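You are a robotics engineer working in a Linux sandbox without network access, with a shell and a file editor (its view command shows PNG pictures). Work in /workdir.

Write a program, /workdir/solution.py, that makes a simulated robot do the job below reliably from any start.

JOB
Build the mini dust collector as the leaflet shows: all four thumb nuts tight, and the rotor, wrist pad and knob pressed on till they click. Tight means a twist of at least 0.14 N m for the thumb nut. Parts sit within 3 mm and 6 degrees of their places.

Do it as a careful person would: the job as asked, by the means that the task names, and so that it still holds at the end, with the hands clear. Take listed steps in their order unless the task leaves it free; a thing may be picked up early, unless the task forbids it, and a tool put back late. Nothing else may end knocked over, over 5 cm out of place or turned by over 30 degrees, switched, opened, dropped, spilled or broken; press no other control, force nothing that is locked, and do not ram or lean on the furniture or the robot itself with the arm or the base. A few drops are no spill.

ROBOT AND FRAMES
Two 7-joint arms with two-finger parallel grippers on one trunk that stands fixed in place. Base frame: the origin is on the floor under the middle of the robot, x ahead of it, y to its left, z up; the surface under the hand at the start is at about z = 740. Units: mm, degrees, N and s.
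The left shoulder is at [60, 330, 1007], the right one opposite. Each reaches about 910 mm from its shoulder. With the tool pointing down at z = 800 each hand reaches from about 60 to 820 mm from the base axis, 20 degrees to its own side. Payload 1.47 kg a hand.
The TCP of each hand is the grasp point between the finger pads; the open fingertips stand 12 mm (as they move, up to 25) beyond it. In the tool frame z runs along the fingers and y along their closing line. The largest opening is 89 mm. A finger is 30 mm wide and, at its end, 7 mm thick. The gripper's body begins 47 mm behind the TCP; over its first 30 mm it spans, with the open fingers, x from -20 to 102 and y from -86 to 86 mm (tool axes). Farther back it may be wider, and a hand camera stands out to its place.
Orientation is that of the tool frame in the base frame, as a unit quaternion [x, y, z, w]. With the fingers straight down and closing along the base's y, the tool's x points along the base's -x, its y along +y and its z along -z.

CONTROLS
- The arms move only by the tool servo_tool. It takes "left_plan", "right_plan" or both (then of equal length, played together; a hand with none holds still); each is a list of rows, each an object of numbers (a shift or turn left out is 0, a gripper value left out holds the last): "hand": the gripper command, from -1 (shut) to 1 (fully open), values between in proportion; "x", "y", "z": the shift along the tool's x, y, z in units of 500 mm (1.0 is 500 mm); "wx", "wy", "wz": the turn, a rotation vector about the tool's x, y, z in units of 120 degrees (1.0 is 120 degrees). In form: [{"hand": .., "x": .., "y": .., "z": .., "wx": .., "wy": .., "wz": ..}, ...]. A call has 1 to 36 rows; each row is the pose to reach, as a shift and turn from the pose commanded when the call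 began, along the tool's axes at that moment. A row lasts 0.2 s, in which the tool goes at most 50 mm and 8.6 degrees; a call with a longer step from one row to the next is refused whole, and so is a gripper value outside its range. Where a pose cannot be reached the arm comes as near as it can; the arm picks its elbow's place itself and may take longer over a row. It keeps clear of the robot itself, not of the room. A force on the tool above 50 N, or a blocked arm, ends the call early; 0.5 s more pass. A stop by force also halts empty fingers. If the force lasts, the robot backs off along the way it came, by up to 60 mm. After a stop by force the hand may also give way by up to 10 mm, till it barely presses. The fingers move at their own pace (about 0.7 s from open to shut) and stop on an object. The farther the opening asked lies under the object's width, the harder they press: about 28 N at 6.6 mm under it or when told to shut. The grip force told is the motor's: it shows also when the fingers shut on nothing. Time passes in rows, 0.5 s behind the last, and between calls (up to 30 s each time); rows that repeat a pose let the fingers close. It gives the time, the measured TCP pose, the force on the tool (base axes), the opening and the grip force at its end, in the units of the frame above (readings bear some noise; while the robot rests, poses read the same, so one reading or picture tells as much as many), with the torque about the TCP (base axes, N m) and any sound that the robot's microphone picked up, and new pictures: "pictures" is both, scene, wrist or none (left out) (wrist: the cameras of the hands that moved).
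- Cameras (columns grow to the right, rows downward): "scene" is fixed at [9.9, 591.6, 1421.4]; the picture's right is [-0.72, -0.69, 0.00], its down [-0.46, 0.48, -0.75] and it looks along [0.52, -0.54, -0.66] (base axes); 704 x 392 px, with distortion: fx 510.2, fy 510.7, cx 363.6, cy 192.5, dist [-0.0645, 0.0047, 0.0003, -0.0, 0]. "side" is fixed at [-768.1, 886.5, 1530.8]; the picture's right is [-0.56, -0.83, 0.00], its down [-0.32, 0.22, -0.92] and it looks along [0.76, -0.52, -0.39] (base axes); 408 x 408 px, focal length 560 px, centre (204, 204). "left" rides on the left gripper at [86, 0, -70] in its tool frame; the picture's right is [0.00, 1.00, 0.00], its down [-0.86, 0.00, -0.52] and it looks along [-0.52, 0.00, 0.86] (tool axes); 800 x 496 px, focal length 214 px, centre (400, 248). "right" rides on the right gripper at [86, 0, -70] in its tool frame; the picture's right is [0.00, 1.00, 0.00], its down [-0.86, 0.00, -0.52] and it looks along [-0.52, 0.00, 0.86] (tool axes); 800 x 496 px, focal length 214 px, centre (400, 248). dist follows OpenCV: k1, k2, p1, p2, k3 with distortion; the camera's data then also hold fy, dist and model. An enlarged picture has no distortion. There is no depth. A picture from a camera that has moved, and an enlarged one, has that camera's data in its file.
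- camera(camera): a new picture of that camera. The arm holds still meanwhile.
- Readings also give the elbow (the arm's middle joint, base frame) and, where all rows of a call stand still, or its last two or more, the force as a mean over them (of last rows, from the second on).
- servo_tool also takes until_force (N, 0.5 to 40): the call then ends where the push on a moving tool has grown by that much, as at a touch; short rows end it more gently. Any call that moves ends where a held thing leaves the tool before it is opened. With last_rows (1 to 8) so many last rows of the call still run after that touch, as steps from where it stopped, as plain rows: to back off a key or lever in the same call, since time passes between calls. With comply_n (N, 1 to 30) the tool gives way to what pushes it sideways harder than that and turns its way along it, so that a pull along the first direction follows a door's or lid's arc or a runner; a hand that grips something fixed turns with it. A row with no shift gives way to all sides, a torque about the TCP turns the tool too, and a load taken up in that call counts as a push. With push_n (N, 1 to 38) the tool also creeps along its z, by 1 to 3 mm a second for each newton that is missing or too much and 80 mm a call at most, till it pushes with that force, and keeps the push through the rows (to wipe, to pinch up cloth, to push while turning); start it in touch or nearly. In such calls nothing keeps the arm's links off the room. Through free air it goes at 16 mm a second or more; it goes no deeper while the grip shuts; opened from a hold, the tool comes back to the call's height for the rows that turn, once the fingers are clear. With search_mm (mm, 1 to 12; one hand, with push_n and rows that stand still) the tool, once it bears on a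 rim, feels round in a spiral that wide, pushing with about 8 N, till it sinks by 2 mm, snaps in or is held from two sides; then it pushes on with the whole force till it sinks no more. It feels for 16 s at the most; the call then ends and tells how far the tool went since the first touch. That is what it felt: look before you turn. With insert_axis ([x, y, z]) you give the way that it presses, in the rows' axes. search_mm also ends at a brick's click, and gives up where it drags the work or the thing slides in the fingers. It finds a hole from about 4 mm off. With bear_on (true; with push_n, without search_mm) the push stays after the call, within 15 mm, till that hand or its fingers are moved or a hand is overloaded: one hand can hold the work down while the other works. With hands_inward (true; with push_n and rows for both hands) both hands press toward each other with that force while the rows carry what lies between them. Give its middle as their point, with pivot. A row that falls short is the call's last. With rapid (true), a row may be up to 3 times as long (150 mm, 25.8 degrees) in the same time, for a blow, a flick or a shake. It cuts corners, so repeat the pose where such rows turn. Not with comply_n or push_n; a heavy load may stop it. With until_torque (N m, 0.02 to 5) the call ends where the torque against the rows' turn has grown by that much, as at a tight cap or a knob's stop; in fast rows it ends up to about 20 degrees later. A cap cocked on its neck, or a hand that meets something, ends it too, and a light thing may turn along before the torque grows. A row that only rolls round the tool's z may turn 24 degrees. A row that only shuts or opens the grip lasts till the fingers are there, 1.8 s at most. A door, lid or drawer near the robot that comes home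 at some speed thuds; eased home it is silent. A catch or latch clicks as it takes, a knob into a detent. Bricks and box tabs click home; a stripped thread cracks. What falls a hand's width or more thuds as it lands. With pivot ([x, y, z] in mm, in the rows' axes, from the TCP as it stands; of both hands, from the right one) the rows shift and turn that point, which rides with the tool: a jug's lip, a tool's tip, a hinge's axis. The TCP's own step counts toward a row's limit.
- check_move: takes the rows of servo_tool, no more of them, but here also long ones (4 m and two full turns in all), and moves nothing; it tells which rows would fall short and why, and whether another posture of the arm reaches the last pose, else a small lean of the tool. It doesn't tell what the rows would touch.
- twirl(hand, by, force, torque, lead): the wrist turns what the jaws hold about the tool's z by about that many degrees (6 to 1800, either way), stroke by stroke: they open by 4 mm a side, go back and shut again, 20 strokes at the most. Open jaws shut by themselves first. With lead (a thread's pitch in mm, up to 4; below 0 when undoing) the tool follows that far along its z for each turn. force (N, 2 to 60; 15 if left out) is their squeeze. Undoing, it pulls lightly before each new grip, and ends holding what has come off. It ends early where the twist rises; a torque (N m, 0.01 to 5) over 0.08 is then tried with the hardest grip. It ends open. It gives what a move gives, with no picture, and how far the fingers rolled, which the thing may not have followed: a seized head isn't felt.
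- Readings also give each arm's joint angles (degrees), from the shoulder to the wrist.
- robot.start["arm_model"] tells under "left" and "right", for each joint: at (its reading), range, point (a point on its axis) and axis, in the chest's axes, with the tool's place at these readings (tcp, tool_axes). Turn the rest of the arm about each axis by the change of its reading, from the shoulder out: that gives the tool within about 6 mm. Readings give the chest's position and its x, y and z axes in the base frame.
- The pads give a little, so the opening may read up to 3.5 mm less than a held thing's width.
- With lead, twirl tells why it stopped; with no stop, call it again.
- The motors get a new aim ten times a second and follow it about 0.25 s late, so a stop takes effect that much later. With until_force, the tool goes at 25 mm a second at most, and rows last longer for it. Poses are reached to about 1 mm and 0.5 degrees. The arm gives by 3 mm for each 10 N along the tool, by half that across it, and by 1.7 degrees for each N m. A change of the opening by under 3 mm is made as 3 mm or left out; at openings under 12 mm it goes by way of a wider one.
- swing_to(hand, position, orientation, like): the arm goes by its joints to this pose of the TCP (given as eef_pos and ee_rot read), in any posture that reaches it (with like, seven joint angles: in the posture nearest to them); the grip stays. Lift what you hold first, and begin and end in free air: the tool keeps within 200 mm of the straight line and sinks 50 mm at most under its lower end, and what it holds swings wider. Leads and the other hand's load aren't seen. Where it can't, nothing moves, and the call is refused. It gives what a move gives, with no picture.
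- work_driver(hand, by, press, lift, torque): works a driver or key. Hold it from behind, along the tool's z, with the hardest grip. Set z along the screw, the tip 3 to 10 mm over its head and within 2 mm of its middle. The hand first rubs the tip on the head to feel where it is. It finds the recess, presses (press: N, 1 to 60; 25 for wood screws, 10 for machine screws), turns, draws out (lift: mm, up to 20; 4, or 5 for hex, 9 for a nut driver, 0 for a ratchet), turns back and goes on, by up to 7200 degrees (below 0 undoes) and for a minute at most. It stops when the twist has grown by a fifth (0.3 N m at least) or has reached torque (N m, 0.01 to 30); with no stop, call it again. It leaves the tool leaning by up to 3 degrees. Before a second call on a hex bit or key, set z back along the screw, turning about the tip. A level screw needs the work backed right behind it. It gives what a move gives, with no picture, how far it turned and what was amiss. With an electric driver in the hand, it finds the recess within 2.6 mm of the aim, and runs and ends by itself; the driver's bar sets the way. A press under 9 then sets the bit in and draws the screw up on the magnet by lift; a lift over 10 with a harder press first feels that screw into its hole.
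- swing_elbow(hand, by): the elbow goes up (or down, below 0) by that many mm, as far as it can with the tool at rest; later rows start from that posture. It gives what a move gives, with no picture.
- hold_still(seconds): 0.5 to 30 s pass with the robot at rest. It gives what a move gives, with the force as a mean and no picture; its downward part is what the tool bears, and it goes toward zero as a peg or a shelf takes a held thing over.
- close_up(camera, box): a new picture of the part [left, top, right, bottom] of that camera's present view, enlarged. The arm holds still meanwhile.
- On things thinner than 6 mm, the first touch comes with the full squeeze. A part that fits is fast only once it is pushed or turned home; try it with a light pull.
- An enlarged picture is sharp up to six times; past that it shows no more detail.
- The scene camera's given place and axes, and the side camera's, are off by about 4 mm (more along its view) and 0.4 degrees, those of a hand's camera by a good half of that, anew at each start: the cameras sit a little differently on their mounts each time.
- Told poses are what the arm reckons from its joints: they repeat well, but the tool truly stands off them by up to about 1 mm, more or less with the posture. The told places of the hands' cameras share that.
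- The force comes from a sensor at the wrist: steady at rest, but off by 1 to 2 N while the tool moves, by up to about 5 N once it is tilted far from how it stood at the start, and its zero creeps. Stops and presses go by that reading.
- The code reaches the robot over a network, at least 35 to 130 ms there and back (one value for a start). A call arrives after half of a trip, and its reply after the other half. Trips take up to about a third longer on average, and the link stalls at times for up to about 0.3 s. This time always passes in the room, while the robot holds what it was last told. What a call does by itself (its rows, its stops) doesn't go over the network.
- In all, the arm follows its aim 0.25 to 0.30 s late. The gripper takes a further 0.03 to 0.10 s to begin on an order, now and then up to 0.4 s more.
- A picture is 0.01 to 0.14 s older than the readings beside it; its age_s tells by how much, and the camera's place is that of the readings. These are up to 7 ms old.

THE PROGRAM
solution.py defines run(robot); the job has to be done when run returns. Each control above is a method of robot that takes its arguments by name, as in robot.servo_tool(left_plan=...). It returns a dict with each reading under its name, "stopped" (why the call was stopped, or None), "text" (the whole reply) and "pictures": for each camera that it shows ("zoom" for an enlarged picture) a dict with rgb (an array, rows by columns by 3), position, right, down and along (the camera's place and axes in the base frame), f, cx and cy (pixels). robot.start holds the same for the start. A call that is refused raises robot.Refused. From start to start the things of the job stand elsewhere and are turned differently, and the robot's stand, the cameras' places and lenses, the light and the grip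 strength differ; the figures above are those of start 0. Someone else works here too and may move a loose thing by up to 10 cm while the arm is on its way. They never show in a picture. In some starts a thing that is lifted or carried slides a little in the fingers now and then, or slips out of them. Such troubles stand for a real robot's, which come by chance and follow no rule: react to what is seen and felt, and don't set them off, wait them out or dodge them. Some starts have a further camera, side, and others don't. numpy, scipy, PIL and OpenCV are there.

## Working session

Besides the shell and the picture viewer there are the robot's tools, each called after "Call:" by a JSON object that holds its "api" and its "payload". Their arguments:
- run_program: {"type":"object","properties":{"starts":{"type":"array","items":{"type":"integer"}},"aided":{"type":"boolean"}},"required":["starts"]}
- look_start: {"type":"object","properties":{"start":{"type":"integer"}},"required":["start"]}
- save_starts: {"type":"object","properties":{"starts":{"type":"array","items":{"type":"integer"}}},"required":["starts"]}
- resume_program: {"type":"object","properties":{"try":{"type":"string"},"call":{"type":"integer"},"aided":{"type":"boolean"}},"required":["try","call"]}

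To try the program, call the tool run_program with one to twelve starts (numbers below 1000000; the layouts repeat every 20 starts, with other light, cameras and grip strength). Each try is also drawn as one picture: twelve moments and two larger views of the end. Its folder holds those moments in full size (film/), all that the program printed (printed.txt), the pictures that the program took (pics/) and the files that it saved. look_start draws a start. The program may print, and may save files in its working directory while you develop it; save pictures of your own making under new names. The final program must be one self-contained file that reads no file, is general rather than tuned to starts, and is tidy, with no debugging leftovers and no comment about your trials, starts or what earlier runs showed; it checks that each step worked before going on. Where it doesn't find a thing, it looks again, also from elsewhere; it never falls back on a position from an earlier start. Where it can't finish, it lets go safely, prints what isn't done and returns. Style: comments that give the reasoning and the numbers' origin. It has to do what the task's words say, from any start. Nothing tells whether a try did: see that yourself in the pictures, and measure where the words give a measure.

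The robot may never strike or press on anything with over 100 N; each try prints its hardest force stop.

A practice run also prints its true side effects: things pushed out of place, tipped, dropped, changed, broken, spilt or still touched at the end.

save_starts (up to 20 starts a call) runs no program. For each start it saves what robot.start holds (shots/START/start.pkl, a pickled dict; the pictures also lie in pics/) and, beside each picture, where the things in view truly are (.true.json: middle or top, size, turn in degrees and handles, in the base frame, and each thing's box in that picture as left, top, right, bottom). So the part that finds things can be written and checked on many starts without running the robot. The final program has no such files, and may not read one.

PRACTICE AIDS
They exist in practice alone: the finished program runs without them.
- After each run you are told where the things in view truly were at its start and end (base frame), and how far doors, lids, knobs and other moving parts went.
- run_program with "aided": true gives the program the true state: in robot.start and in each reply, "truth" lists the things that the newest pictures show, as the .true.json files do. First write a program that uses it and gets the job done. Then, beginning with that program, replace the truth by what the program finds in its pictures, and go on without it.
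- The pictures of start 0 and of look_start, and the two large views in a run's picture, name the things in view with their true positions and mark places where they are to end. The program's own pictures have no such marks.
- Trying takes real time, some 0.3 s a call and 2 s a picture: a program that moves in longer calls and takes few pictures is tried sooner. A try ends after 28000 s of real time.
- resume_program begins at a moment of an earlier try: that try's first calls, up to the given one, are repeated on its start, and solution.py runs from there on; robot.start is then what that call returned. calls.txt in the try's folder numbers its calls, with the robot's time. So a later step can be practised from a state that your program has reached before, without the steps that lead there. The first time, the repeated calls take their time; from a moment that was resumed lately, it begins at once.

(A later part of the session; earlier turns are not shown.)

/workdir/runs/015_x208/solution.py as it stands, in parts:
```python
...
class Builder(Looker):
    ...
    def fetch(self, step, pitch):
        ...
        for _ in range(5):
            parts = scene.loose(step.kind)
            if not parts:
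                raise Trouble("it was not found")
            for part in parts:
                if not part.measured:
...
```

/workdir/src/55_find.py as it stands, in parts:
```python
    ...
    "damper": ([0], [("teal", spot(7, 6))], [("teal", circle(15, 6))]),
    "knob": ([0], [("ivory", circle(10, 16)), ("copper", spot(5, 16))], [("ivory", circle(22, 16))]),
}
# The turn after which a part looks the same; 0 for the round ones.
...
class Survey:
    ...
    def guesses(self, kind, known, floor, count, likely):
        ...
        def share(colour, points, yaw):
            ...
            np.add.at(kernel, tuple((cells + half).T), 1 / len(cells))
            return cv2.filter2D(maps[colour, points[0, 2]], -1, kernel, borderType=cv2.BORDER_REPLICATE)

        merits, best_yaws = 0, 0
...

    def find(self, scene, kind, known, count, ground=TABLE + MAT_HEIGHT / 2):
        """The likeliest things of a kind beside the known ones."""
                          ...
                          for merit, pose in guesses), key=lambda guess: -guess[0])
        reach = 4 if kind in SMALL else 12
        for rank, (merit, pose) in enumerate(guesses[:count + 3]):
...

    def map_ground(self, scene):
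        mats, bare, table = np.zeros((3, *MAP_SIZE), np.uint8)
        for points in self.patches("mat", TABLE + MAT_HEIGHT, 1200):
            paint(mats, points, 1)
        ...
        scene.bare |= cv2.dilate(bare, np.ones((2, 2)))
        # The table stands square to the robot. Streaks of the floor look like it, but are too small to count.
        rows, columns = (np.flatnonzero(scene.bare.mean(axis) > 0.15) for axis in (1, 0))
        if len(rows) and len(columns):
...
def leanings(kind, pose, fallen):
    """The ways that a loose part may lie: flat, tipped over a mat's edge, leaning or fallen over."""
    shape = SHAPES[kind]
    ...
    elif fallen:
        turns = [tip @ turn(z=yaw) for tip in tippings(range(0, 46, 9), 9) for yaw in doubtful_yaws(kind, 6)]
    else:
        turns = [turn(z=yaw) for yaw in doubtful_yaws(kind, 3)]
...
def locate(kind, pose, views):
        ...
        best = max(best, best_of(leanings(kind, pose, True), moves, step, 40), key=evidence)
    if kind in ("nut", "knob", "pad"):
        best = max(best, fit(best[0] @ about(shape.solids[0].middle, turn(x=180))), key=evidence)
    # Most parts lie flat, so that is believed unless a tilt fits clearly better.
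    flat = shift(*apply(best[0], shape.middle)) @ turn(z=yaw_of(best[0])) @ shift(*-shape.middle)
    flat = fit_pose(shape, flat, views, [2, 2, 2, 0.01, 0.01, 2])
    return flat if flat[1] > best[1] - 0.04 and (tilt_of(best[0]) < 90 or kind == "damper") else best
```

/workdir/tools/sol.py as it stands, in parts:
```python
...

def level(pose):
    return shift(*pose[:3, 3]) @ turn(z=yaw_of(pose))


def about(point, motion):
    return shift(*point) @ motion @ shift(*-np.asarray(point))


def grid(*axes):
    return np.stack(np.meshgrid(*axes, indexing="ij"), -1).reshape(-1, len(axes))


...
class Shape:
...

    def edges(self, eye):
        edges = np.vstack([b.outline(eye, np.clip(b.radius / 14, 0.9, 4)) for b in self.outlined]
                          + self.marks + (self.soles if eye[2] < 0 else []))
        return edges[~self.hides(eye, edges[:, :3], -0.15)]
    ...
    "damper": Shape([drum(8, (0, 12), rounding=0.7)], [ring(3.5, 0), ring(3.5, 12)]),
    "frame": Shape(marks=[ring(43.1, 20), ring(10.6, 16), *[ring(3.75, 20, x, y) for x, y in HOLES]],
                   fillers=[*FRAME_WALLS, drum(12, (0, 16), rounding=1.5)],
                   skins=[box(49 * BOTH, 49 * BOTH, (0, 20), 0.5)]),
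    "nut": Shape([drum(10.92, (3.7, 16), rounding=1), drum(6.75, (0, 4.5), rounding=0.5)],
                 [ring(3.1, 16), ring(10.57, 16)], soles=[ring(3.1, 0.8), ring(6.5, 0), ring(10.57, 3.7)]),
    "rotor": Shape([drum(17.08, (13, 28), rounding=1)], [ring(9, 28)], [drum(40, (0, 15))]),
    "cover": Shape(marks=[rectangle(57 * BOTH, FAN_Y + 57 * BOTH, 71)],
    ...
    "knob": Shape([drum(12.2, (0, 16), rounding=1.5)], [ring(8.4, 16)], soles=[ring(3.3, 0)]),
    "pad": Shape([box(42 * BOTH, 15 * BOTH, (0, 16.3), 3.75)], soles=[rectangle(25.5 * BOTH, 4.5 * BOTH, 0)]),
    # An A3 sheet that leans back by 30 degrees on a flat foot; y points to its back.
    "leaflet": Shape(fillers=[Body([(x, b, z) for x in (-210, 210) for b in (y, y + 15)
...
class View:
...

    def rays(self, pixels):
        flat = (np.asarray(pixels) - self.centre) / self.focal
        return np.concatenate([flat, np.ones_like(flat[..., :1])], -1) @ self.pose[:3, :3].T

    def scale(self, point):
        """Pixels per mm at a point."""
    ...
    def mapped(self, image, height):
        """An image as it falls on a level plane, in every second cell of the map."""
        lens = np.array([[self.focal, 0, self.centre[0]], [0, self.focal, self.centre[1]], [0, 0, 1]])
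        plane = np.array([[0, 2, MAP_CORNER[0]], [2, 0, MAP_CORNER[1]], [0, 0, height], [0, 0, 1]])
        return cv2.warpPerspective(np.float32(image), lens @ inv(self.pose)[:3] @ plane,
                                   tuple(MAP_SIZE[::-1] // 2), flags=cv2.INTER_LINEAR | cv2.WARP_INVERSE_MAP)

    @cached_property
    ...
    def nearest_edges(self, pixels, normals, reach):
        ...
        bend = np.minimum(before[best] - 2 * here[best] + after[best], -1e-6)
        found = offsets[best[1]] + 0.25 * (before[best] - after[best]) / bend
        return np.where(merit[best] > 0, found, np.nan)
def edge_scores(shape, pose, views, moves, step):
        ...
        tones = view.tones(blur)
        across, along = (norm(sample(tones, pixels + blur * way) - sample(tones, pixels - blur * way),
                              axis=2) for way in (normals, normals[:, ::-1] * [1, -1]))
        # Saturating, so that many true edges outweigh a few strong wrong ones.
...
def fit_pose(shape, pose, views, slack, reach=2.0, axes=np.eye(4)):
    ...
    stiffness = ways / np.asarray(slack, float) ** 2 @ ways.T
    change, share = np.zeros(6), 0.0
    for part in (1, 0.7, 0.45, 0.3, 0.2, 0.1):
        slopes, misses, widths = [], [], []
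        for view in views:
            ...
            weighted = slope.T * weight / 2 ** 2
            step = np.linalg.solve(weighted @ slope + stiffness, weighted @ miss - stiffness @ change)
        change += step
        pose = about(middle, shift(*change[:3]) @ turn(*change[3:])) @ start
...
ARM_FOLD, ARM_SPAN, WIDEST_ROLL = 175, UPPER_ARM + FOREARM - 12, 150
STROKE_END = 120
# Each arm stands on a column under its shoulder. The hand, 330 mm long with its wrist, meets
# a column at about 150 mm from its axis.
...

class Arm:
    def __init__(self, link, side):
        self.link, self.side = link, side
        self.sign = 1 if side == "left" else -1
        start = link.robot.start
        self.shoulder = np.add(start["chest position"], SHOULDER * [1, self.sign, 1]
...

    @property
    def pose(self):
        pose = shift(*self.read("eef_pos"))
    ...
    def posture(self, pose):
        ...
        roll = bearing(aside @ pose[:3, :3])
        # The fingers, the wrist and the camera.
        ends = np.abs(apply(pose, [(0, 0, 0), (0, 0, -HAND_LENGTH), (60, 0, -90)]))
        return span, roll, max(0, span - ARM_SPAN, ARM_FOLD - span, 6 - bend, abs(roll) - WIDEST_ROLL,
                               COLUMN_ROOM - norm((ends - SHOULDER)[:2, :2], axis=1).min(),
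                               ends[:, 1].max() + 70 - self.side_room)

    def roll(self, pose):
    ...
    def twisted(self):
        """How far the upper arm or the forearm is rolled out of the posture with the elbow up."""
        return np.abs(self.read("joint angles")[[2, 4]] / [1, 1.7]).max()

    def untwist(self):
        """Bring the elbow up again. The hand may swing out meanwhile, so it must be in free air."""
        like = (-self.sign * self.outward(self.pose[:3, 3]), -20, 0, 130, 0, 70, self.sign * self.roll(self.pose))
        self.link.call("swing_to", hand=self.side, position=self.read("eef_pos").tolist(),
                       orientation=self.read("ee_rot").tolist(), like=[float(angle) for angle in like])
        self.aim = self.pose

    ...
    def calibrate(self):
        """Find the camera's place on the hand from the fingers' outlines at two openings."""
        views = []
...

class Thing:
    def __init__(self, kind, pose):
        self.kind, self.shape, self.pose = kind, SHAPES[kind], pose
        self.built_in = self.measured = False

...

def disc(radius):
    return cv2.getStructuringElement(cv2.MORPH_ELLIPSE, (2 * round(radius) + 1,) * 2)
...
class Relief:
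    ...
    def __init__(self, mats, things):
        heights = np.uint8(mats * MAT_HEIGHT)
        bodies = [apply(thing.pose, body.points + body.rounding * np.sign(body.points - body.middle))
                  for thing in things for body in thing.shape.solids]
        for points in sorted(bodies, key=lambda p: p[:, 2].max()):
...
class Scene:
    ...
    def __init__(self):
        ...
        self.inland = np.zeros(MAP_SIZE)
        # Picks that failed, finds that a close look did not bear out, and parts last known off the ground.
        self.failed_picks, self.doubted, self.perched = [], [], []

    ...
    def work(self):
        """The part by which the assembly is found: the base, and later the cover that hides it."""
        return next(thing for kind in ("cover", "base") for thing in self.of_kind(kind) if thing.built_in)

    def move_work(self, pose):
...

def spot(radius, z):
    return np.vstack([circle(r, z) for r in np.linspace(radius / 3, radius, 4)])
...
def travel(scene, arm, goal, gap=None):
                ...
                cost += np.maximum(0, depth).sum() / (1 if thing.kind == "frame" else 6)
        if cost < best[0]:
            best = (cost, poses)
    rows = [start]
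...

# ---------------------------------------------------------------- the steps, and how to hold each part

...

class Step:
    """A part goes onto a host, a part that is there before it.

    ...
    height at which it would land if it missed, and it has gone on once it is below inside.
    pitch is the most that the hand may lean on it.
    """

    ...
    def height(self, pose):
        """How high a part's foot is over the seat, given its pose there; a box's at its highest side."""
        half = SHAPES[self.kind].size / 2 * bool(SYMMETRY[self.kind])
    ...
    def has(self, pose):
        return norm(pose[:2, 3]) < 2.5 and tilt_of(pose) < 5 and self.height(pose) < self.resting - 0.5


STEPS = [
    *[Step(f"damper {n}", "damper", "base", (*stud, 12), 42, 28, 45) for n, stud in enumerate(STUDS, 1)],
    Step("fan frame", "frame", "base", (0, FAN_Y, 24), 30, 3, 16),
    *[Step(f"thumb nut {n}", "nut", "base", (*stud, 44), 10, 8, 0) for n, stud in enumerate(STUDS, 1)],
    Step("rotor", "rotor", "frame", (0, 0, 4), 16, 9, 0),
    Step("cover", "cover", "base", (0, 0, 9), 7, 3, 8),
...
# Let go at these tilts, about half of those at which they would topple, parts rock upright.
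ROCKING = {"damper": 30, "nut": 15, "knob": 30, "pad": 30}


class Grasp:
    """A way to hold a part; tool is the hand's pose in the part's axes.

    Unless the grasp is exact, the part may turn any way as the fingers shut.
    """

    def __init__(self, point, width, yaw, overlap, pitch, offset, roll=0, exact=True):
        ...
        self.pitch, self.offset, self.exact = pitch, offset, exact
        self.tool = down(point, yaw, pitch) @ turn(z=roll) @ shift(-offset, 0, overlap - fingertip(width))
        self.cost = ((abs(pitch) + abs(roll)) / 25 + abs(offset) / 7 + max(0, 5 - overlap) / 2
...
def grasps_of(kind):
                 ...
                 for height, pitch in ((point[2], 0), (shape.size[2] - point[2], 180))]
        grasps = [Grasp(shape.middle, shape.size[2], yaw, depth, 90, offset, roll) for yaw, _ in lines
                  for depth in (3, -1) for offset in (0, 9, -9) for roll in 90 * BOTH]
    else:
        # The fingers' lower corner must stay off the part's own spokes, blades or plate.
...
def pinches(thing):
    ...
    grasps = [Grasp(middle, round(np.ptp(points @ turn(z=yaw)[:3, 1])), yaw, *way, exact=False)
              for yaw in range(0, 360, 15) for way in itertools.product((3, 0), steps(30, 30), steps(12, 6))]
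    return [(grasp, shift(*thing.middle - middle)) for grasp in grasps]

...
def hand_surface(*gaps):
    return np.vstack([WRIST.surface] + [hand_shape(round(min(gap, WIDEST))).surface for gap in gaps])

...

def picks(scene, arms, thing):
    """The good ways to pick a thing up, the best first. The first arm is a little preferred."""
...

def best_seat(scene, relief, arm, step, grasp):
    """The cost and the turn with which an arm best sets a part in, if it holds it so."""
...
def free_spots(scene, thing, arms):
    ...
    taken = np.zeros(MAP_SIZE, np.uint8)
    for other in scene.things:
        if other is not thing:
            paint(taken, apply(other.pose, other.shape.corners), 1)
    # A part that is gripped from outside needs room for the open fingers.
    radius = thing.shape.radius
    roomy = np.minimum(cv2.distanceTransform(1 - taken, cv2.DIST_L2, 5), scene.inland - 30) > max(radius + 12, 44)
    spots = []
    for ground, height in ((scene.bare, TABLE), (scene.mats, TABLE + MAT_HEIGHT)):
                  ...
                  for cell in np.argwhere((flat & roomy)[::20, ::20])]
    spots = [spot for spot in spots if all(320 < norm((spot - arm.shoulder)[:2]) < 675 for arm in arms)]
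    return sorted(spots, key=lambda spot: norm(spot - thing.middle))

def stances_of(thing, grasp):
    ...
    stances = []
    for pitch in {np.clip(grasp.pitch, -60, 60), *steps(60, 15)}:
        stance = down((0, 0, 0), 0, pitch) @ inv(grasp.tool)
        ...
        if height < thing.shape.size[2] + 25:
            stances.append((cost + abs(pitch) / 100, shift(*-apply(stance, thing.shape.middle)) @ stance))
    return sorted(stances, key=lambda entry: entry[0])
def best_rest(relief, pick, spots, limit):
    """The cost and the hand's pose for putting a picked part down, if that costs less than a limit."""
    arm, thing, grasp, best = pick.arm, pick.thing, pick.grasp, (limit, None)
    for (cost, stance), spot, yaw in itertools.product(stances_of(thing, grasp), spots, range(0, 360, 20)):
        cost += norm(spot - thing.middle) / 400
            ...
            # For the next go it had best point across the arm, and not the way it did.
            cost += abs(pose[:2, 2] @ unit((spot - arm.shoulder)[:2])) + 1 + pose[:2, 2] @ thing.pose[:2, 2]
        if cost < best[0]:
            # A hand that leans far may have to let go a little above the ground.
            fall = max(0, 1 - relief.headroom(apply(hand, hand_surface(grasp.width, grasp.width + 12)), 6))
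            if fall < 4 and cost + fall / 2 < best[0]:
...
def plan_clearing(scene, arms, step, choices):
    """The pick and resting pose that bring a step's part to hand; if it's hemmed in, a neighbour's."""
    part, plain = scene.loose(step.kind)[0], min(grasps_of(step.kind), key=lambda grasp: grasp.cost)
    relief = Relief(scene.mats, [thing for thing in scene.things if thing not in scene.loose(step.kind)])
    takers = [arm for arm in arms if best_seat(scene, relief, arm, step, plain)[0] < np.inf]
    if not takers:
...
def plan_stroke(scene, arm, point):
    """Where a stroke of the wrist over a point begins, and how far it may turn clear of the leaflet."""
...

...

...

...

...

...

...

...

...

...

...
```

```bash
cd /workdir && export PYTHONPATH=$PYTHONPATH:tools && python tools/t4.py 128 134 139 | sed -E 's/ [0-9]+s / /' > /tmp/t4_before.txt; python - <<'E'
from ed import *
# ---- geometry
sub('10','''def level(pose):
''','''def level(pose):
    """The pose without its tilt."""
''')
sub('10','''def about(point, motion):
''','''def about(point, motion):
    """A motion that turns about a point instead of the origin."""
''')
sub('10','''def grid(*axes):
''','''def grid(*axes):
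    """All combinations of the axes' values, one in each row."""
''')
# ---- shapes
sub('20','''    "frame": Shape(marks=[ring(43.1, 20), ring(10.6, 16), *[ring(3.75, 20, x, y) for x, y in HOLES]],
''','''    "frame": Shape(marks=[ring(43.1, 20), ring(10.6, 16), *[ring(3.75, 20, *xy) for xy in HOLES]],
''')
sub('20','''[ring(3.1, 16), ring(10.57, 16)], soles=[ring''','''[ring(3.1, 16), ring(10.57, 16)],
                 soles=[ring''')
sub('20','''(0, 16.3), 3.75)], soles=[rect''','''(0, 16.3), 3.75)],
                 soles=[rect''')
sub('20','''    def edges(self, eye):
''','''    def edges(self, eye):
        """The edge samples that an eye can see; both are in the shape's own axes."""
''')
# ---- vision
sub('30','''    def rays(self, pixels):
        flat = (np.asarray(pixels) - self.centre) / self.focal
        return np.concatenate([flat, np.ones_like(flat[..., :1])], -1) @ self.pose[:3, :3].T

''','')
sub('30','''        lens = np.array([[self.focal, 0, self.centre[0]], [0, self.focal, self.centre[1]], [0, 0, 1]])
''','''        lens = np.column_stack([self.focal * np.eye(3)[:, :2], [*self.centre, 1]])
''')
sub('30','''                                   tuple(MAP_SIZE[::-1] // 2), flags=cv2.INTER_LINEAR | cv2.WARP_INVERSE_MAP)''',
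'''                                   tuple(MAP_SIZE[::-1] // 2),
                                   flags=cv2.INTER_LINEAR | cv2.WARP_INVERSE_MAP)''')
sub('30','''        across, along = (norm(sample(tones, pixels + blur * way) - sample(tones, pixels - blur * way),
                              axis=2) for way in (normals, normals[:, ::-1] * [1, -1]))''',
'''        across, along = (norm(sample(tones, pixels + way) - sample(tones, pixels - way), axis=2)
                         for way in (blur * normals, blur * normals[:, ::-1] * [1, -1]))''')
sub('30','''            step = np.linalg.solve(weighted @ slope + stiffness, weighted @ miss - stiffness @ change)''',
'''            step = np.linalg.solve(weighted @ slope + stiffness,
                                   weighted @ miss - stiffness @ change)''')
sub('30','''    change, share = np.zeros(6), 0.0
''','''    change, share = np.zeros(6), 0.0
    # Robust Gauss-Newton steps, each of which looks for the edges in a narrower band.
''')
sub('30','''        found = offsets[best[1]] + 0.25''','''        # The top of a parabola through three samples gives the edge to a fraction of a pixel.
        found = offsets[best[1]] + 0.25''')
# ---- arm
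sub('40','''STROKE_END = 120
''','''# The roll at both ends of a stroke on a nut; twice this is ten rows of 24 degrees.
STROKE_END = 120
''')
sub('40','''class Arm:
''','''class Arm:
    """One arm. aim is its commanded pose, load the part that it holds, and hold that part's pose
    in the tool frame."""

''')
sub('40','''        return span, roll, max(0, span - ARM_SPAN, ARM_FOLD - span, 6 - bend, abs(roll) - WIDEST_ROLL,
                               COLUMN_ROOM - norm((ends - SHOULDER)[:2, :2], axis=1).min(),
                               ends[:, 1].max() + 70 - self.side_room)
''','''        excess = max(0, span - ARM_SPAN, ARM_FOLD - span, 6 - bend, abs(roll) - WIDEST_ROLL,
                     COLUMN_ROOM - norm((ends - SHOULDER)[:2, :2], axis=1).min(),
                     ends[:, 1].max() + 70 - self.side_room)
        return span, roll, excess
''')
sub('40','''        # The fingers, the wrist and the camera.
''','''        # The middles of the fingers, the wrist and the camera; each takes up to 70 mm round it.
''')
sub('40','''        """How far the upper arm or the forearm is rolled out of the posture with the elbow up."""
''','''        """How far the upper arm is rolled from the elbow-up posture; the forearm rolls farther."""
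''')
sub('40','''        like = (-self.sign * self.outward(self.pose[:3, 3]), -20, 0, 130, 0, 70, self.sign * self.roll(self.pose))
        self.link.call("swing_to", hand=self.side, position=self.read("eef_pos").tolist(),
                       orientation=self.read("ee_rot").tolist(), like=[float(angle) for angle in like])
''','''        # With the third and fifth joints at zero, the whole arm lies in one upright plane.
        like = np.array([-self.sign * self.outward(self.pose[:3, 3]), -20, 0, 130, 0, 70,
                         self.sign * self.roll(self.pose)])
        self.link.call("swing_to", hand=self.side, position=self.read("eef_pos").tolist(),
                       orientation=self.read("ee_rot").tolist(), like=like.tolist())
''')
sub('40',"outlines at two openings","outlines at three openings")
# ---- scene
sub('50','''class Thing:
''','''class Thing:
    """A part or the leaflet. It is measured once close pictures have borne out its pose."""

''')
sub('50','''        bodies = [apply(thing.pose, body.points + body.rounding * np.sign(body.points - body.middle))
                  for thing in things for body in thing.shape.solids]''','''        bodies = [apply(thing.pose, b.points + b.rounding * np.sign(b.points - b.middle))
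                  for thing in things for b in thing.shape.solids]''')
sub('50','''        # Picks that failed, finds that a close look did not bear out, and parts last known off the ground.
''','''        # Picks that failed, finds that a close look didn't bear out, and parts that were aloft.
''')
sub('50','''        return next(thing for kind in ("cover", "base") for thing in self.of_kind(kind) if thing.built_in)''',
'''        return next(thing for kind in ("cover", "base") for thing in self.of_kind(kind)
                    if thing.built_in)''')
sub('50','''def disc(radius):''','''def disc(radius):''')
# ---- find
sub('55','''("copper", spot(5, 16))], [("ivory", circle(22, 16))]),''','''("copper", spot(5, 16))],
             [("ivory", circle(22, 16))]),''')
sub('55','''-1, kernel, borderType=cv2.BORDER_REPLICATE)''','''-1, kernel,
                                borderType=cv2.BORDER_REPLICATE)''')
s=open('src/55_find.py').read()
a=s.index('    def find(self');b=s.index('        reach = 4 if kind in SMALL else 12')
s=s[:a]+'''    def ranked_guesses(self, scene, kind, known, count, ground):
        """Guesses on the table, and on top of other things where that may be, the best first."""
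        radius = SHAPES[kind].radius
        table = scene.inland[::2, ::2] > min(radius / 2, 30)
        guesses = self.guesses(kind, known, ground, count + 2, table)
        # Near where it was last held or seen higher up, a part may lie on top of others.
        cells = MAP_CORNER + 2 * np.indices(table.shape).transpose(1, 2, 0)
        perches = [np.exp(-(norm(cells - thing.middle[:2], axis=2) / 80) ** 2)
                   for thing in scene.perched if thing.kind == kind]
        if perches:
            # The heights of the other parts' tops, from the base's lips up to the cover.
            for height in (14, 26, 40, 54, 68, 80):
                guesses += self.guesses(kind, known, TABLE + height, count,
                                        table * np.max(perches, axis=0))
        relief, ranked = Relief(np.ones(MAP_SIZE), known), []
        for merit, pose in guesses:
            foot = pose[None, :3, 3]
            # A part doesn't float, and a small one seldom lies inside another.
            if perches and relief.headroom(foot, round(radius) + 4) >= 7:
                continue
            if perches and kind in SMALL and relief.headroom(foot, 0) < -9:
                merit *= 0.3
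            doubts = sum(thing.kind == kind and norm((foot[0] - thing.middle)[:2]) < 15
                         for thing in scene.doubted)
            ranked.append((merit * 0.4 ** doubts, pose))
        return sorted(ranked, key=lambda guess: -guess[0])

    def find(self, scene, kind, known, count, ground=TABLE + MAT_HEIGHT / 2):
        """The likeliest things of a kind beside the known ones, by colour and then by outline."""
        shape, found = SHAPES[kind], []
        guesses = self.ranked_guesses(scene, kind, known, count, ground)
'''+s[b:]
open('src/55_find.py','w').write(s)
sub('55','''    def map_ground(self, scene):
''','''    def map_ground(self, scene):
        """Add what these pictures show of the mats and the table to the scene's maps."""
''')
sub('55','''        # The table stands square to the robot. Streaks of the floor look like it, but are too small to count.
''','''        # The table stands square to the robot. Streaks of the wooden floor look like it, but
        # they fill only a small share of any row or column of the map.
''')
sub('55','''"""The ways that a loose part may lie: flat, tipped over a mat's edge, leaning or fallen over."""''','''"""How a loose part may lie: flat, tipped over a mat's edge, leaning or fallen over."""''')
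sub('55','''for tip in tippings(range(0, 46, 9), 9) for yaw in doubtful_yaws(kind, 6)]''','''for tip in tippings(range(0, 46, 9), 9)
                 for yaw in doubtful_yaws(kind, 6)]''')
sub('55','''    if kind in ("nut", "knob", "pad"):
''','''    if kind in ("nut", "knob", "pad"):
        # These have nearly the same outline on their heads.
''')
sub('55','''    return flat if flat[1] > best[1] - 0.04 and (tilt_of(best[0]) < 90 or kind == "damper") else best''',
'''    right_way_up = tilt_of(best[0]) < 90 or kind == "damper"
    return flat if right_way_up and flat[1] > best[1] - 0.04 else best''')
E
cat > src/60_motion.py <<'E'


# ---------------------------------------------------------------- moving among the things

# Someone may have moved a loose thing, so an empty hand stays above the tallest (the cover,
# 80 mm). A load stays just above the flat ones (26 mm): it has less far to fall.
EMPTY_HEIGHT, CARRY_HEIGHT = TABLE + 88, TABLE + 29


def leeway(relief, points):
    """How much room moving points have beyond what the arm's lag and the map's errors need."""
    return relief.headroom(points, 14) - 12


def upright(arm, pose):
    """A strongly pitched hand is straightened to travel, which keeps the wrist from flipping."""
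    if tilt_of(pose) > 152:
        return pose
    under_wrist = (*apply(pose, (0, 0, -WRIST_BEHIND))[:2], pose[2, 3])
    return min((down(point, yaw_of(pose)) for point in (pose[:3, 3], under_wrist)),
               key=lambda each: arm.posture(raised(each, 60))[2])


def routes(arm, goal):
    """Ways to a goal: turning all along, or turning at one spot. A load may also take a detour."""
    start = arm.aim
    first, last = upright(arm, start), upright(arm, goal)
    halfway = (start[:3, 3] + goal[:3, 3]) / 2
    spots = [None, start[:3, 3], goal[:3, 3], halfway - [120, 0, 0], halfway - [240, 0, 0]]
    if arm.load:
        spots += [*(halfway + circle(90, 0, count=6)[1:]),
                  *(goal[:3, 3] + circle(110, 0, count=10)[1:])]
    for point in spots:
        turning = [] if point is None else [shift(*point - p[:3, 3]) @ p for p in (first, last)]
        poses = [start]
        for stop in (first, *turning, last, goal):
            if not np.allclose(stop, poses[-1]):
                poses += arm.path(stop, 22, poses[-1] if len(poses) > 1 else None)
        yield poses


def lifted(relief, poses, points, loaded):
    """A route at the heights at which the hand's points pass over the things."""
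    heights = []
    for pose in poses:
        placed = apply(pose, points)
        spare = min(leeway(relief, placed),
                    placed[:, 2].min() - (CARRY_HEIGHT if loaded else EMPTY_HEIGHT))
        heights.append(pose[2, 3] - (spare if loaded else min(spare, 0)))
    # The arm cuts corners, so it rises a step early and sinks a step late.
    return [raised(pose, max(heights[max(i - 1, 0):i + 2]) - pose[2, 3])
            for i, pose in enumerate(poses)]


def route_cost(scene, arm, poses):
    """Low and short is good; passing a limit of the arm outweighs both."""
    cost = max(pose[2, 3] for pose in poses) + len(poses)
    cost += 30 * max(arm.posture(pose)[2] for pose in poses)
    if arm.load:
        # A load is carried over open table, not along its edge or over things it could fall into.
        track = np.array([apply(pose @ arm.hold, arm.load.shape.middle) for pose in poses])
        cost += np.maximum(0, 80 - scene.inland[cells_of(track)]).sum() / 2
        for thing in scene.others(arm.load):
            depth = thing.shape.radius - norm((track - thing.middle)[:, :2], axis=1)
            cost += np.maximum(0, depth).sum() / (1 if thing.kind == "frame" else 6)
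    return cost


def in_one_row(first, middle, last):
    """Whether two steps run nearly straight on and are together within a row's reach."""
    joined = inv(first) @ last
    return (norm(joined[:3, 3]) < 48 and norm(rotvec(joined)) < 8
            and unit((last - middle)[:3, 3]) @ unit((middle - first)[:3, 3]) > 0.9)


def travel(scene, arm, goal, gap=None):
    """Take a hand to the free air over a pose. A load goes at half the speed of an empty hand."""
    relief, points = scene.relief(arm.load), arm.surface(arm.gap)
    if gap is not None:
        points = np.vstack([points, hand_shape(round(gap)).surface])
    route = min((lifted(relief, poses, points, bool(arm.load)) for poses in routes(arm, goal)),
                key=lambda poses: route_cost(scene, arm, poses))
    rows = [arm.aim]
    for pose in route:
        for row in between(rows[-1], pose, 25):
            if len(rows) > 1 and not arm.load and in_one_row(*rows[-2:], row):
                rows.pop()
            rows.append(row)
    arm.follow(rows[1:] + rows[-1:], gap)


# How far from the vertical a close look may come, and the hand's pitch for it. The first is
# plain; the others serve near the ends of the arm's reach.
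SIGHT_LINES = ((18, 0), (30, -10), (45, -22), (5, 20))


def viewpoints(scene, arm, point, radius):
    """Two poses side by side whose camera sees round a point past the fingers, and their cost."""
    relief, points = scene.relief(), arm.surface(WIDEST)
    # From 175 mm the fingers stay above the cover. The two lines of sight meet at 36 degrees.
    distance = max(175, 2.1 * radius)
    choices = []
    for yaw, (slant, pitch) in itertools.product(range(0, 360, 20), SIGHT_LINES):
        eyes = apply(shift(*point) @ turn(z=yaw) @ turn(y=-slant),
                     distance * grid([0], 0.33 * BOTH, [1]))
        poses = [down(eye, yaw, pitch) @ shift(*-TOLD_MOUNT[:3, 3]) for eye in eyes]
        cost = sum(map(arm.strain, poses)) + abs(pitch) / 6
        if np.isfinite(cost):
            choices.append((cost + abs(arm.roll(poses[0]) - arm.roll(arm.aim)) / 200, poses))
    for cost, poses in sorted(choices, key=lambda choice: choice[0]):
        if all(leeway(relief, apply(pose, points)) > 0 for pose in poses):
            return cost, sorted(poses, key=lambda pose: norm((pose - arm.aim)[:3, 3]))
    return np.inf, []
E
sh tools/build.sh; python tools/lint.py
```

```text
unused local shape in edges
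2052 lines; {100: 43, 105: 19, 110: 5, 115: 1, 120: 0}
```

```bash
cd /workdir && export PYTHONPATH=$PYTHONPATH:tools && python - <<'E'
from ed import *
P=lambda a,b: sub('70',a,b)
P("- the steps, and how to hold each part","- steps, grasps and plans")
P('''    pitch is the most that the hand may lean on it.
''','''    Let go, it must lie below resting. pitch is the most that the hand may lean on it.
''')
P('''"""How high a part's foot is over the seat, given its pose there; a box's at its highest side."""''','''"""How high a part's foot is, from its pose on the seat; a box's at its highest side."""''')
P('''        return norm(pose[:2, 3]) < 2.5 and tilt_of(pose) < 5 and self.height(pose) < self.resting - 0.5
''','''        """Whether a part with this pose on the seat is plainly in its place."""
        return in_line(pose) and self.height(pose) < self.resting - 0.5
''')
P('''class Step:
''','''def in_line(pose):
    """Whether a pose on a seat is within the job's 3 mm and 6 degrees, with some to spare."""
    return norm(pose[:2, 3]) < 2.5 and tilt_of(pose) < 5


class Step:
''')
P('''42, 28, 45) for n, stud''','''42, 28, 45)
      for n, stud''')
P('''10, 8, 0) for n, stud''','''10, 8, 0)
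      for n, stud''')
P('''    Unless the grasp is exact, the part may turn any way as the fingers shut.
''','''    The pads lie an offset along the tool's x beside the part's point. Unless the grasp is exact,
    the part may turn any way as the fingers shut. The costs here and in the plans only rank the
    choices: a plain grip from above costs about 1, and so does each thing that makes it less sure.
''')
P('''        self.tool = down(point, yaw, pitch) @ turn(z=roll) @ shift(-offset, 0, overlap - fingertip(width))''',
'''        self.tool = (down(point, yaw, pitch) @ turn(z=roll)
                     @ shift(-offset, 0, overlap - fingertip(width)))''')
P('''90, offset, roll) for yaw, _ in lines
                  for depth in (3, -1) for offset in (0, 9, -9) for roll in 90 * BOTH]''','''90, offset, roll)
                  for yaw, _ in lines for depth in (3, -1) for offset in (0, 9, -9)
                  for roll in 90 * BOTH]''')
P('''for yaw in range(0, 360, 15) for way in itertools''','''for yaw in range(0, 360, 15)
              for way in itertools''')
P('''    return np.vstack([WRIST.surface] + [hand_shape(round(min(gap, WIDEST))).surface for gap in gaps])''',
'''    shapes = [WRIST, *(hand_shape(round(min(gap, WIDEST))) for gap in gaps)]
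    return np.vstack([shape.surface for shape in shapes])''')
s=open('src/70_plan.py').read()
a=s.index('def picks(');b=s.index('def best_seat')
s=s[:a]+'''def ways_to_take(thing):
    """All the grasps on a thing, each with the thing's pose that it is laid on."""
    poses = [thing.pose]
    if not SYMMETRY[thing.kind]:
        # Of a round part's equal poses, take the one whose y is level.
        poses = [shift(*thing.pose[:3, 3]) @ turn(z=bearing(thing.pose[:3, 2]))
                 @ turn(y=tilt_of(thing.pose))]
    if thing.kind == "damper":
        # Its two ends are alike.
        poses.append(poses[0] @ about(thing.shape.middle, turn(y=180)))
    ways = list(itertools.product(grasps_of(thing.kind), poses))
    return ways + pinches(thing) if thing.kind in SMALL else ways


def picks(scene, arms, thing):
    """The good ways to pick a thing up, the best first. The first arm is a little preferred."""
    relief, found, least = scene.relief(thing), [], np.inf
    failed = [pick for pick in scene.failed_picks
              if norm(apply(pick.pose, thing.shape.middle) - thing.middle) < 15]
    # A part that seems to lie a little in the ground shows that the ground is that much lower.
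    sunk = -relief.headroom(apply(thing.pose, thing.shape.surface), 0)
    sunk = sunk if 0 < sunk < 1.5 else 0
    for grasp, pose in ways_to_take(thing):
        # A fallen part may need a dear grasp to be stood up again.
        if grasp.cost > least + 1.5 and (tilt_of(thing.pose) < 60 or not grasp.exact):
            continue
        tool = pose @ grasp.tool
        mapped = raised(tool, sunk)
        lean, slant = np.degrees(np.arcsin(abs(tool[2, 1]) * 0.999)), 180 - tilt_of(tool)
        tips = apply(mapped, grid(15 * BOTH, grasp.width / 2 * BOTH, [fingertip(grasp.width)]))
        if slant > WIDEST_SLANT + 2 or relief.headroom(tips, 0) < 0:
            continue
        strains = [arm.strain(tool) + 0.3 * rank + 0.7 * sum(pick.arm is arm for pick in failed)
                   for rank, arm in enumerate(arms)]
        if min(strains) == np.inf:
            continue
        tight, opening = room(relief, mapped, grasp.width)
        cost = grasp.cost + tight + lean / 15 + slant / 40
        # What has failed is not tried again the same way.
        cost += sum(abs(tool[:3, 1] @ pick.tool[:3, 1]) > 0.9 for pick in failed)
        cost += sum(apart(tool, pick.tool) < 10 for pick in failed)
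        least = min(least, cost + min(strains))
        found += [Pick(arm, thing, pose, grasp, opening, cost + strain)
                  for arm, strain in zip(arms, strains) if cost + strain < np.inf]
    return sorted(found, key=lambda pick: pick.cost)


'''+s[b:]
open('src/70_plan.py','w').write(s)
P('''ROCKING = {"damper": 30, "nut": 15, "knob": 30, "pad": 30}
''','''ROCKING = {"damper": 30, "nut": 15, "knob": 30, "pad": 30}
# A hand that leans farther than this brings its wrist too near the table.
WIDEST_SLANT = 60
''')
P("for pitch in {np.clip(grasp.pitch, -60, 60), *steps(60, 15)}:","for pitch in {np.clip(grasp.pitch, *WIDEST_SLANT * BOTH), *steps(WIDEST_SLANT, 15)}:")
P('''    for other in scene.things:
        if other is not thing:
            paint(taken, apply(other.pose, other.shape.corners), 1)
''','''    for other in scene.others(thing):
        paint(taken, apply(other.pose, other.shape.corners), 1)
''')
P('''    roomy = np.minimum(cv2.distanceTransform(1 - taken, cv2.DIST_L2, 5), scene.inland - 30) > max(radius + 12, 44)
''','''    space = np.minimum(cv2.distanceTransform(1 - taken, cv2.DIST_L2, 5), scene.inland - 30)
    roomy = space > max(radius + 12, 44)
''')
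P('''    spots = [spot for spot in spots if all(320 < norm((spot - arm.shoulder)[:2]) < 675 for arm in arms)]
''','''    # Pointing down, a hand reaches about 715 mm from under its shoulder.
    spots = [spot for spot in spots
             if all(320 < norm((spot - arm.shoulder)[:2]) < 675 for arm in arms)]
''')
P('''            stances.append((cost + abs(pitch) / 100, shift(*-apply(stance, thing.shape.middle)) @ stance))''',
'''            centred = shift(*-apply(stance, thing.shape.middle)) @ stance
            stances.append((cost + abs(pitch) / 100, centred))''')
P("for putting a picked part down, if that costs less than a limit.","for putting a picked part down, if it's under a limit.")
P('''    for (cost, stance), spot, yaw in itertools.product(stances_of(thing, grasp), spots, range(0, 360, 20)):''',
'''    stances, opened = stances_of(thing, grasp), hand_surface(grasp.width, grasp.width + 12)
    for (cost, stance), spot, yaw in itertools.product(stances, spots, range(0, 360, 20)):''')
P('''            cost += abs(pose[:2, 2] @ unit((spot - arm.shoulder)[:2])) + 1 + pose[:2, 2] @ thing.pose[:2, 2]''',
'''            cost += abs(pose[:2, 2] @ unit((spot - arm.shoulder)[:2]))
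            cost += 1 + pose[:2, 2] @ thing.pose[:2, 2]''')
P("apply(hand, hand_surface(grasp.width, grasp.width + 12))","apply(hand, opened)")
P('''"""The pick and resting pose that bring a step's part to hand; if it's hemmed in, a neighbour's."""''','''"""A pick and resting pose that bring a step's part to hand, or clear what hems it in."""''')
P('''    part, plain = scene.loose(step.kind)[0], min(grasps_of(step.kind), key=lambda grasp: grasp.cost)
    relief = Relief(scene.mats, [thing for thing in scene.things if thing not in scene.loose(step.kind)])
''','''    parts = scene.loose(step.kind)
    part, plain = parts[0], grasps_of(step.kind)[0]
    relief = Relief(scene.mats, [thing for thing in scene.things if thing not in parts])
''')
P('''"""Where a stroke of the wrist over a point begins, and how far it may turn clear of the leaflet."""''','''"""Where a wrist stroke over a point begins, and how far it may turn clear of the leaflet."""''')
P("if relief.headroom(apply(pose, WRIST.surface), 14) > 12 else","if leeway(relief, apply(pose, WRIST.surface)) > 0 else")
P('''"""How to slide the base so that its studs are in reach, if possible of the arm beside the nuts."""''','''"""How to slide the base so that its studs are in reach, best of the arm beside the nuts."""''')
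s=open('src/70_plan.py').read()
a=s.index('            if length and (relief');b=s.index('            if cost < best[0]:\n                best = (cost, way)')
s=s[:a]+'''            if length and (relief.headroom(rim + way, 6) < 0
                           or scene.inland[cells_of(rim + way)].min() < 15):
                break
            strains = [min(arm.strain_over(stud) + 2 * (arm is not beside) for arm in arms)
                       for stud in studs + way]
            cost = length / 100 + np.minimum(strains, 50).sum()
'''+s[b:]
open('src/70_plan.py','w').write(s)
sub('40','''    @property
    def twisted(self):''','''    def strain_over(self, point):
        """The strain of pointing straight down at a point, with the last joint at its middle."""
        return self.strain(down(point, self.outward(point) + 180))

    @property
    def twisted(self):''')
sub('55','def spot(radius, z):','def blot(radius, z):')
s=open('src/55_find.py').read();import re
open('src/55_find.py','w').write(re.sub(r'\bspot\(','blot(',s))

B=lambda a,b: sub('80',a,b)
B('''LEVEL_SLACK = [''','''# How far a first guess at the assembly may be off. It stands flat on the table, so it can't tilt.
LEVEL_SLACK = [''')
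B('''    def park(self, arm):
''','''    def park(self, arm):
        """Draw a hand back to its own side, out of the other's way and of the wide pictures."""
''')
B('''    def go(self, arm, pose, gap=None):
''','''    def go(self, arm, pose, gap=None):
        """Make an arm the one at work, and take its hand to the free air over a pose."""
''')
B('''    def prepare(self):
''','''    def prepare(self):
        """Calibrate the hand cameras, if need be before another background."""
''')
B('''            scene.things = [thing for thing in scene.things if thing.built_in or thing.kind == "leaflet"]
''','''            scene.things = [thing for thing in scene.things
                            if thing.built_in or thing.kind == "leaflet"]
''')
B('''                work = scene.work
                for found in survey.find(scene, work.kind, scene.of_kind("leaflet"), 1, work.pose[2, 3]):''','''                work, known = scene.work, scene.of_kind("leaflet")
                for found in survey.find(scene, work.kind, known, 1, work.pose[2, 3]):''')
B('''        beside = [other for other in self.scene.others(thing) if other.kind in SMALL
                  and not (other.measured or other.built_in) and norm(other.middle - thing.middle) < 50]''','''        beside = [other for other in self.scene.others(thing)
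                  if other.kind in SMALL and not (other.measured or other.built_in)
                  and norm(other.middle - thing.middle) < 50]''')
B('''        for reach, step, yaws in ((4, 2, steps(2, 2)), (24, 3, np.add.outer([0, 180], steps(12, 3)).ravel())):
''','''        # It is sought where it was; then farther round that, and the other way round.
        either_way = np.add.outer([0, 180], steps(12, 3)).ravel()
        for reach, step, yaws in ((4, 2, steps(2, 2)), (24, 3, either_way)):
''')
B('''for seat in step.seats), key=lambda seat''','''for seat in step.seats),
                   key=lambda seat''')
B('''        seat = self.seat_of(step, part.pose)
        _, pose = search_pose(part.shape, seat, views, grid([0], [0], np.arange(-2, step.mouth + 2)), 1)
''','''        seat, heights = self.seat_of(step, part.pose), np.arange(-2, step.mouth + 2)
        _, pose = search_pose(part.shape, seat, views, grid([0], [0], heights), 1)
''')
B("if share < SURELY_FOUND or norm(off[:2, 3]) > 2.5 or tilt_of(off) > 5:","if share < SURELY_FOUND or not in_line(off):")
B('''# it along y, so x is the less sure. Each move scatters by 0.4 mm, so the same aim is worth repeating.
''','''# it along y, so x is the less sure. Moves scatter by 0.4 mm, so the same aim is worth repeating.
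''')
B('''class Builder(Looker):
''','''class Builder(Looker):
    """Does the steps. Each one ends with a check, and raises Trouble if that fails."""

''')
B('''            _, seen = search_pose(thing.shape, thing.pose, [view], grid(steps(3, 1), steps(3, 1), [0]), 1)
''','''            moves = grid(steps(3, 1), steps(3, 1), [0])
            _, seen = search_pose(thing.shape, thing.pose, [view], moves, 1)
''')
s=open('src/80_build.py').read()
a=s.index('        part = arm.load\n        if not arm.grips');b=s.index('        # One picture tells depth')
s=s[:a]+'''        part, shape = arm.load, arm.load.shape
        if not arm.grips:
            raise Trouble(f"the {part.kind} slipped out of the fingers")
        view = self.picture(arm, part, apply(arm.pose @ arm.hold, shape.middle), shape.radius + 14)
        # Of what the opening lacks of a damper's width, the rubber gives three quarters.
        squash = np.diag([1, 0.25 + 0.75 * arm.gap / 16 if part.kind == "damper" else 1, 1, 1])
        hold = squash @ arm.hold
        pose, share = fit_pose(shape, view.tool @ hold, [view], HELD_SLACK, 2, view.tool)
        swings = [about((0, 0, fingertip(arm.gap) - 3), turn(y=swing)) for swing in steps(24, 4)]
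        slides = grid([0], [0], steps(9, 1))
        _, slid = max((search_pose(shape, view.tool @ swing @ hold, [view], slides, 1)
                       for swing in swings), key=lambda found: found[0])
        slid, slid_share = fit_pose(shape, slid, [view], SLID_SLACK, 2, view.tool)
'''+s[b:]
open('src/80_build.py','w').write(s)
B('''NUT_WIDTH, NUT_OPENING = 22, 32
''','''# How far a part may be off in the tool's axes: as it was gripped, and after sliding on the pads.
HELD_SLACK, SLID_SLACK = [1, 0.3, 0.12, 1, 2, 0.5], [1, 0.3, 2, 1, 4, 0.5]
NUT_WIDTH, NUT_OPENING = 22, 32
''')
B('''Find what a held part goes onto. Here the camera errs as the hand does, so that drops out.''','''Find what a held part goes onto. The camera errs as the hand does, so that drops out.''')
B('''            moves = steps(reach, 1.5)
            _, pose = search_pose(host.shape, host.pose, [view], grid(moves, moves, [0]), 1.5, moves)
            fits.append(fit_pose(host.shape, pose, [view], [1, 1, 0.5, 0.01, 0.01, 0.3 + reach / 6]))
''','''            offs, slack = steps(reach, 1.5), [1, 1, 0.5, 0.01, 0.01, 0.3 + reach / 6]
            _, pose = search_pose(host.shape, host.pose, [view], grid(offs, offs, [0]), 1.5, offs)
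            fits.append(fit_pose(host.shape, pose, [view], slack))
''')
B("Slide the base by its power block, with that end raised a little so that it can't dig in.","Slide the base by its power block, with that end raised so that it can't dig in.")
B('''    def gauge_height(self, arm):
''','''    def gauge_height(self, arm):
        """The base stands on the table, so the height at which an arm sees it is its own error."""
''')
B('''            choices = [found for found in (picks(scene, self.arms, part) for part in parts) if found]''','''            choices = list(filter(None, (picks(scene, self.arms, part) for part in parts)))''')
B('''    def place(self, step, pitch):
''','''    def place(self, step, pitch):
        """Bring a step's part into its place and see that it lies there. Returns the part."""
''')
B('''        return min(self.arms, key=lambda arm: arm.strain(down(point, arm.outward(point) + 180))
                   + (arm is not self.active))''','''        return min(self.arms, key=lambda arm: arm.strain_over(point) + (arm is not self.active))''')
B('''            met_twist = arm.spin(sweep, until_torque=0.07)
''','''            # A stop takes effect late, so the fast stroke ends at half of the twist asked for.
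            met_twist = arm.spin(sweep, until_torque=0.07)
''')
B('''            for force in (10, 18, 26, 33, 38, 38):
''','''            # A push fit takes 5 to 35 N, and 38 N is the most that the robot offers.
            for force in (10, 18, 26, 33, 38, 38):
''')
B('''    def fit(self, step, attempt, clicks):
''','''    def fit(self, step, attempt, clicks):
        """One attempt at a step. clicks is the number that were heard before the step began."""
''')
B('''    print("Not done: " + ", ".join(step.name for step in left) if left else "The dust collector is built.")''',
'''    if left:
        print("Not done:", ", ".join(step.name for step in left))
    else:
        print("The dust collector is built.")''')
B('''    except (Trouble, robot.Refused) as trouble:
        print(f"Giving up: {trouble}.")''','''    except Exception as trouble:
        # Whatever has gone wrong, the hands must still let go and draw back.
        print(f"Giving up: {trouble}.")''')
E
cat > tools/build.sh <<'E'
#!/bin/sh
# build.sh [extra files appended for practice]
cd /workdir
python - <<'P'
import glob
open('tools/sol.py','w').write('\n\n\n'.join(open(f).read().strip('\n') for f in sorted(glob.glob('src/[0-9]*.py')))+'\n')
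P
cat tools/sol.py "$@" > solution.py
E
sh tools/build.sh; python tools/lint.py; awk 'length>100 {print FNR":"$0}' solution.py; python tools/t4.py 128 134 139 | sed -E 's/ [0-9]+s / /' > /tmp/t4_after.txt; diff /tmp/t4_before.txt /tmp/t4_after.txt && echo same
```

```text
unused local shape in edges
2117 lines; {100: 0, 105: 0, 110: 0, 115: 0, 120: 0}
2c2
< 134 pull[-15.  13.]l da:l1.0 da:l1.0 da:l5.6p0o9 da:dal6.2p90o-11(89)>l1.0 fr:l0.8 nu:l0.7/240 nu:l0.7/240 nu:l0.7/240 nu:nul5.8p75o-5(90)>l0.7/240 ro:l1.2 co:l2.0 fi:r1.0 gr:r0.7 kn:l1.3 pa:l1.0
---
> 134 pull[-15.  13.]l da:l1.0 da:l1.0 da:l5.6p0o9 da:dal6.2p90o-11(89)>l1.0 fr:l0.8 nu:l0.7/240 nu:l0.7/240 nu:l0.7/240 nu:nul5.8p-45o-5(90)>l0.7/240 ro:l1.2 co:l2.0 fi:r1.0 gr:r0.7 kn:l1.3 pa:l1.0
```

```bash
cd /workdir && export PYTHONPATH=$PYTHONPATH:tools; cat tools/fake.py; cat > /tmp/u.py <<'E'
import ast,builtins,symtable
src=open('/workdir/tools/sol.py').read()
import sol
def walk(t):
    for s in t.get_symbols():
        if s.is_global() and s.is_referenced() and not hasattr(sol,s.get_name()) and not hasattr(builtins,s.get_name()): print('undefined',s.get_name(),t.get_name())
    for c in t.get_children(): walk(c)
walk(symtable.symtable(src,'s','exec'))
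# old against new travel
import glob,types,pickle,numpy as np
from fake import Fake
import data
old=types.ModuleType('old');exec(''.join(open(f).read() for f in sorted(glob.glob('/workdir/bak/src_019/[0-9]*.py'))),old.__dict__)
out=[]
for m in(old,sol):
    s0=data.saved_scene(128);sc=m.Scene();sc.mats,sc.bare,sc.inland=s0.mats,s0.bare,s0.inland;sc.things=[m.Thing(*t) for t in pickle.load(open('/workdir/pics/fine128.pkl','rb'))]
    a=m.Arm(m.Link(Fake(8)),'left');R=[];a.follow=lambda p,g=None:R.extend(p)
    for k in('nut','base','rotor'):
        t=sc.of_kind(k)[0];c,v=m.viewpoints(sc,a,t.middle,80);m.travel(sc,a,v[0],30)
    a.load=sc.of_kind('nut')[0];a.hold=m.inv(m.grasps_of('nut')[0].tool);m.travel(sc,a,m.down((560,-50,800),40));out.append(np.array(R))
print(out[0].shape,out[1].shape,np.abs(out[0]-out[1]).max())
E
python /tmp/u.py; python tools/t8.py '017_*239' 239:1181 239:1892 239:2509
```

```text
"""kinematic stand-in for the robot: checks rows, no physics"""
import sys,pickle,numpy as np,os,time
sys.path.insert(0,'/workdir/tools')
from lay import truth
from scipy.spatial.transform import Rotation as R
class Fake:
    class Refused(Exception): pass
    def __init__(s,n):
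        s.start=pickle.load(open(f'/workdir/shots/{n}/start.pkl','rb'));s.start['truth']=truth(n);s.r={k:v for k,v in s.start.items() if k!='pictures'};s.r['pictures']={}
    def servo_tool(s,**kw):
        h='left' if 'left_plan' in kw else 'right';rows=kw[h+'_plan'];assert len(rows)<=36
        p0=np.array(s.r[h+'_eef_pos']);R0=R.from_quat(s.r[h+'_ee_rot']);p,Q=p0,R0;q=list(s.r[h+'_joint angles']);sg=1 if h=='left' else -1
        for w in rows:
            p1=p0+R0.apply([w[k]*500 for k in'xyz']);Q1=R0*R.from_rotvec([w['w'+k]*120 for k in'xyz'],degrees=True);d=(Q.inv()*Q1).as_rotvec(degrees=True)
            if np.linalg.norm(p1-p)>50 or np.linalg.norm(d)>(24 if np.linalg.norm(p1-p)+np.linalg.norm(d[:2])<1e-3 else 8.6): raise s.Refused(f'step {p1-p} {d}')
            p,Q=p1,Q1
            if 'hand' in w: s.r[h+'_finger_gap']=(w['hand']+1)*44.4
            o=Q.inv().apply((p-[60,330*sg,0])*[1,1,0]);a=sg*np.degrees(np.arctan2(o[1],o[0]));q[6]+=(a-q[6]+180)%360-180
            if abs(q[6])>178 and not getattr(s,'w',0): s.w=1;print('q7',q[6],h,s.r['time_s'],p)
        s.r=dict(s.r);s.r.update({h+'_eef_pos':list(p.round(2)),h+'_ee_rot':list(Q.as_quat()),h+'_joint angles':q,'time_s':round(s.r['time_s']+.6+.2*len(rows),1)});return s.r
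    def camera(s,camera): return {'pictures':{camera:s.start['pictures'][camera]}}
    def close_up(s,camera,box): return {'pictures':{'zoom':s.start['pictures'][camera]}}
    def swing_to(s,**k): return s.r
if __name__=='__main__':
    os.chdir('/tmp');g={};exec(open('/workdir/solution.py').read(),g);g['mount_from_fingers']=lambda v:(g['TOLD_MOUNT'],1)
    for n in sys.argv[1:]:
        t=time.time();f=Fake(int(n));g['run'](f);print(n,f.r['time_s'],round(time.time()-t,1))
undefined s top
undefined r top
undefined z top
undefined ys top
undefined start top
undefined xs top
undefined angle top
undefined xy top
undefined b top
undefined radius top
undefined n top
undefined stud top
(88, 4, 4) (88, 4, 4) 0.0
239:1181 nut ('rotor', [393.0, 30.0, 760.0], array([7., 4., 0.]))
239:1892 rotor; 239:2509 knob; 
```

```bash
cd /workdir && sh tools/build.sh && cmp solution.py tools/sol.py && cp solution.py bak/clean_020.py
```

```text
(no output)
```

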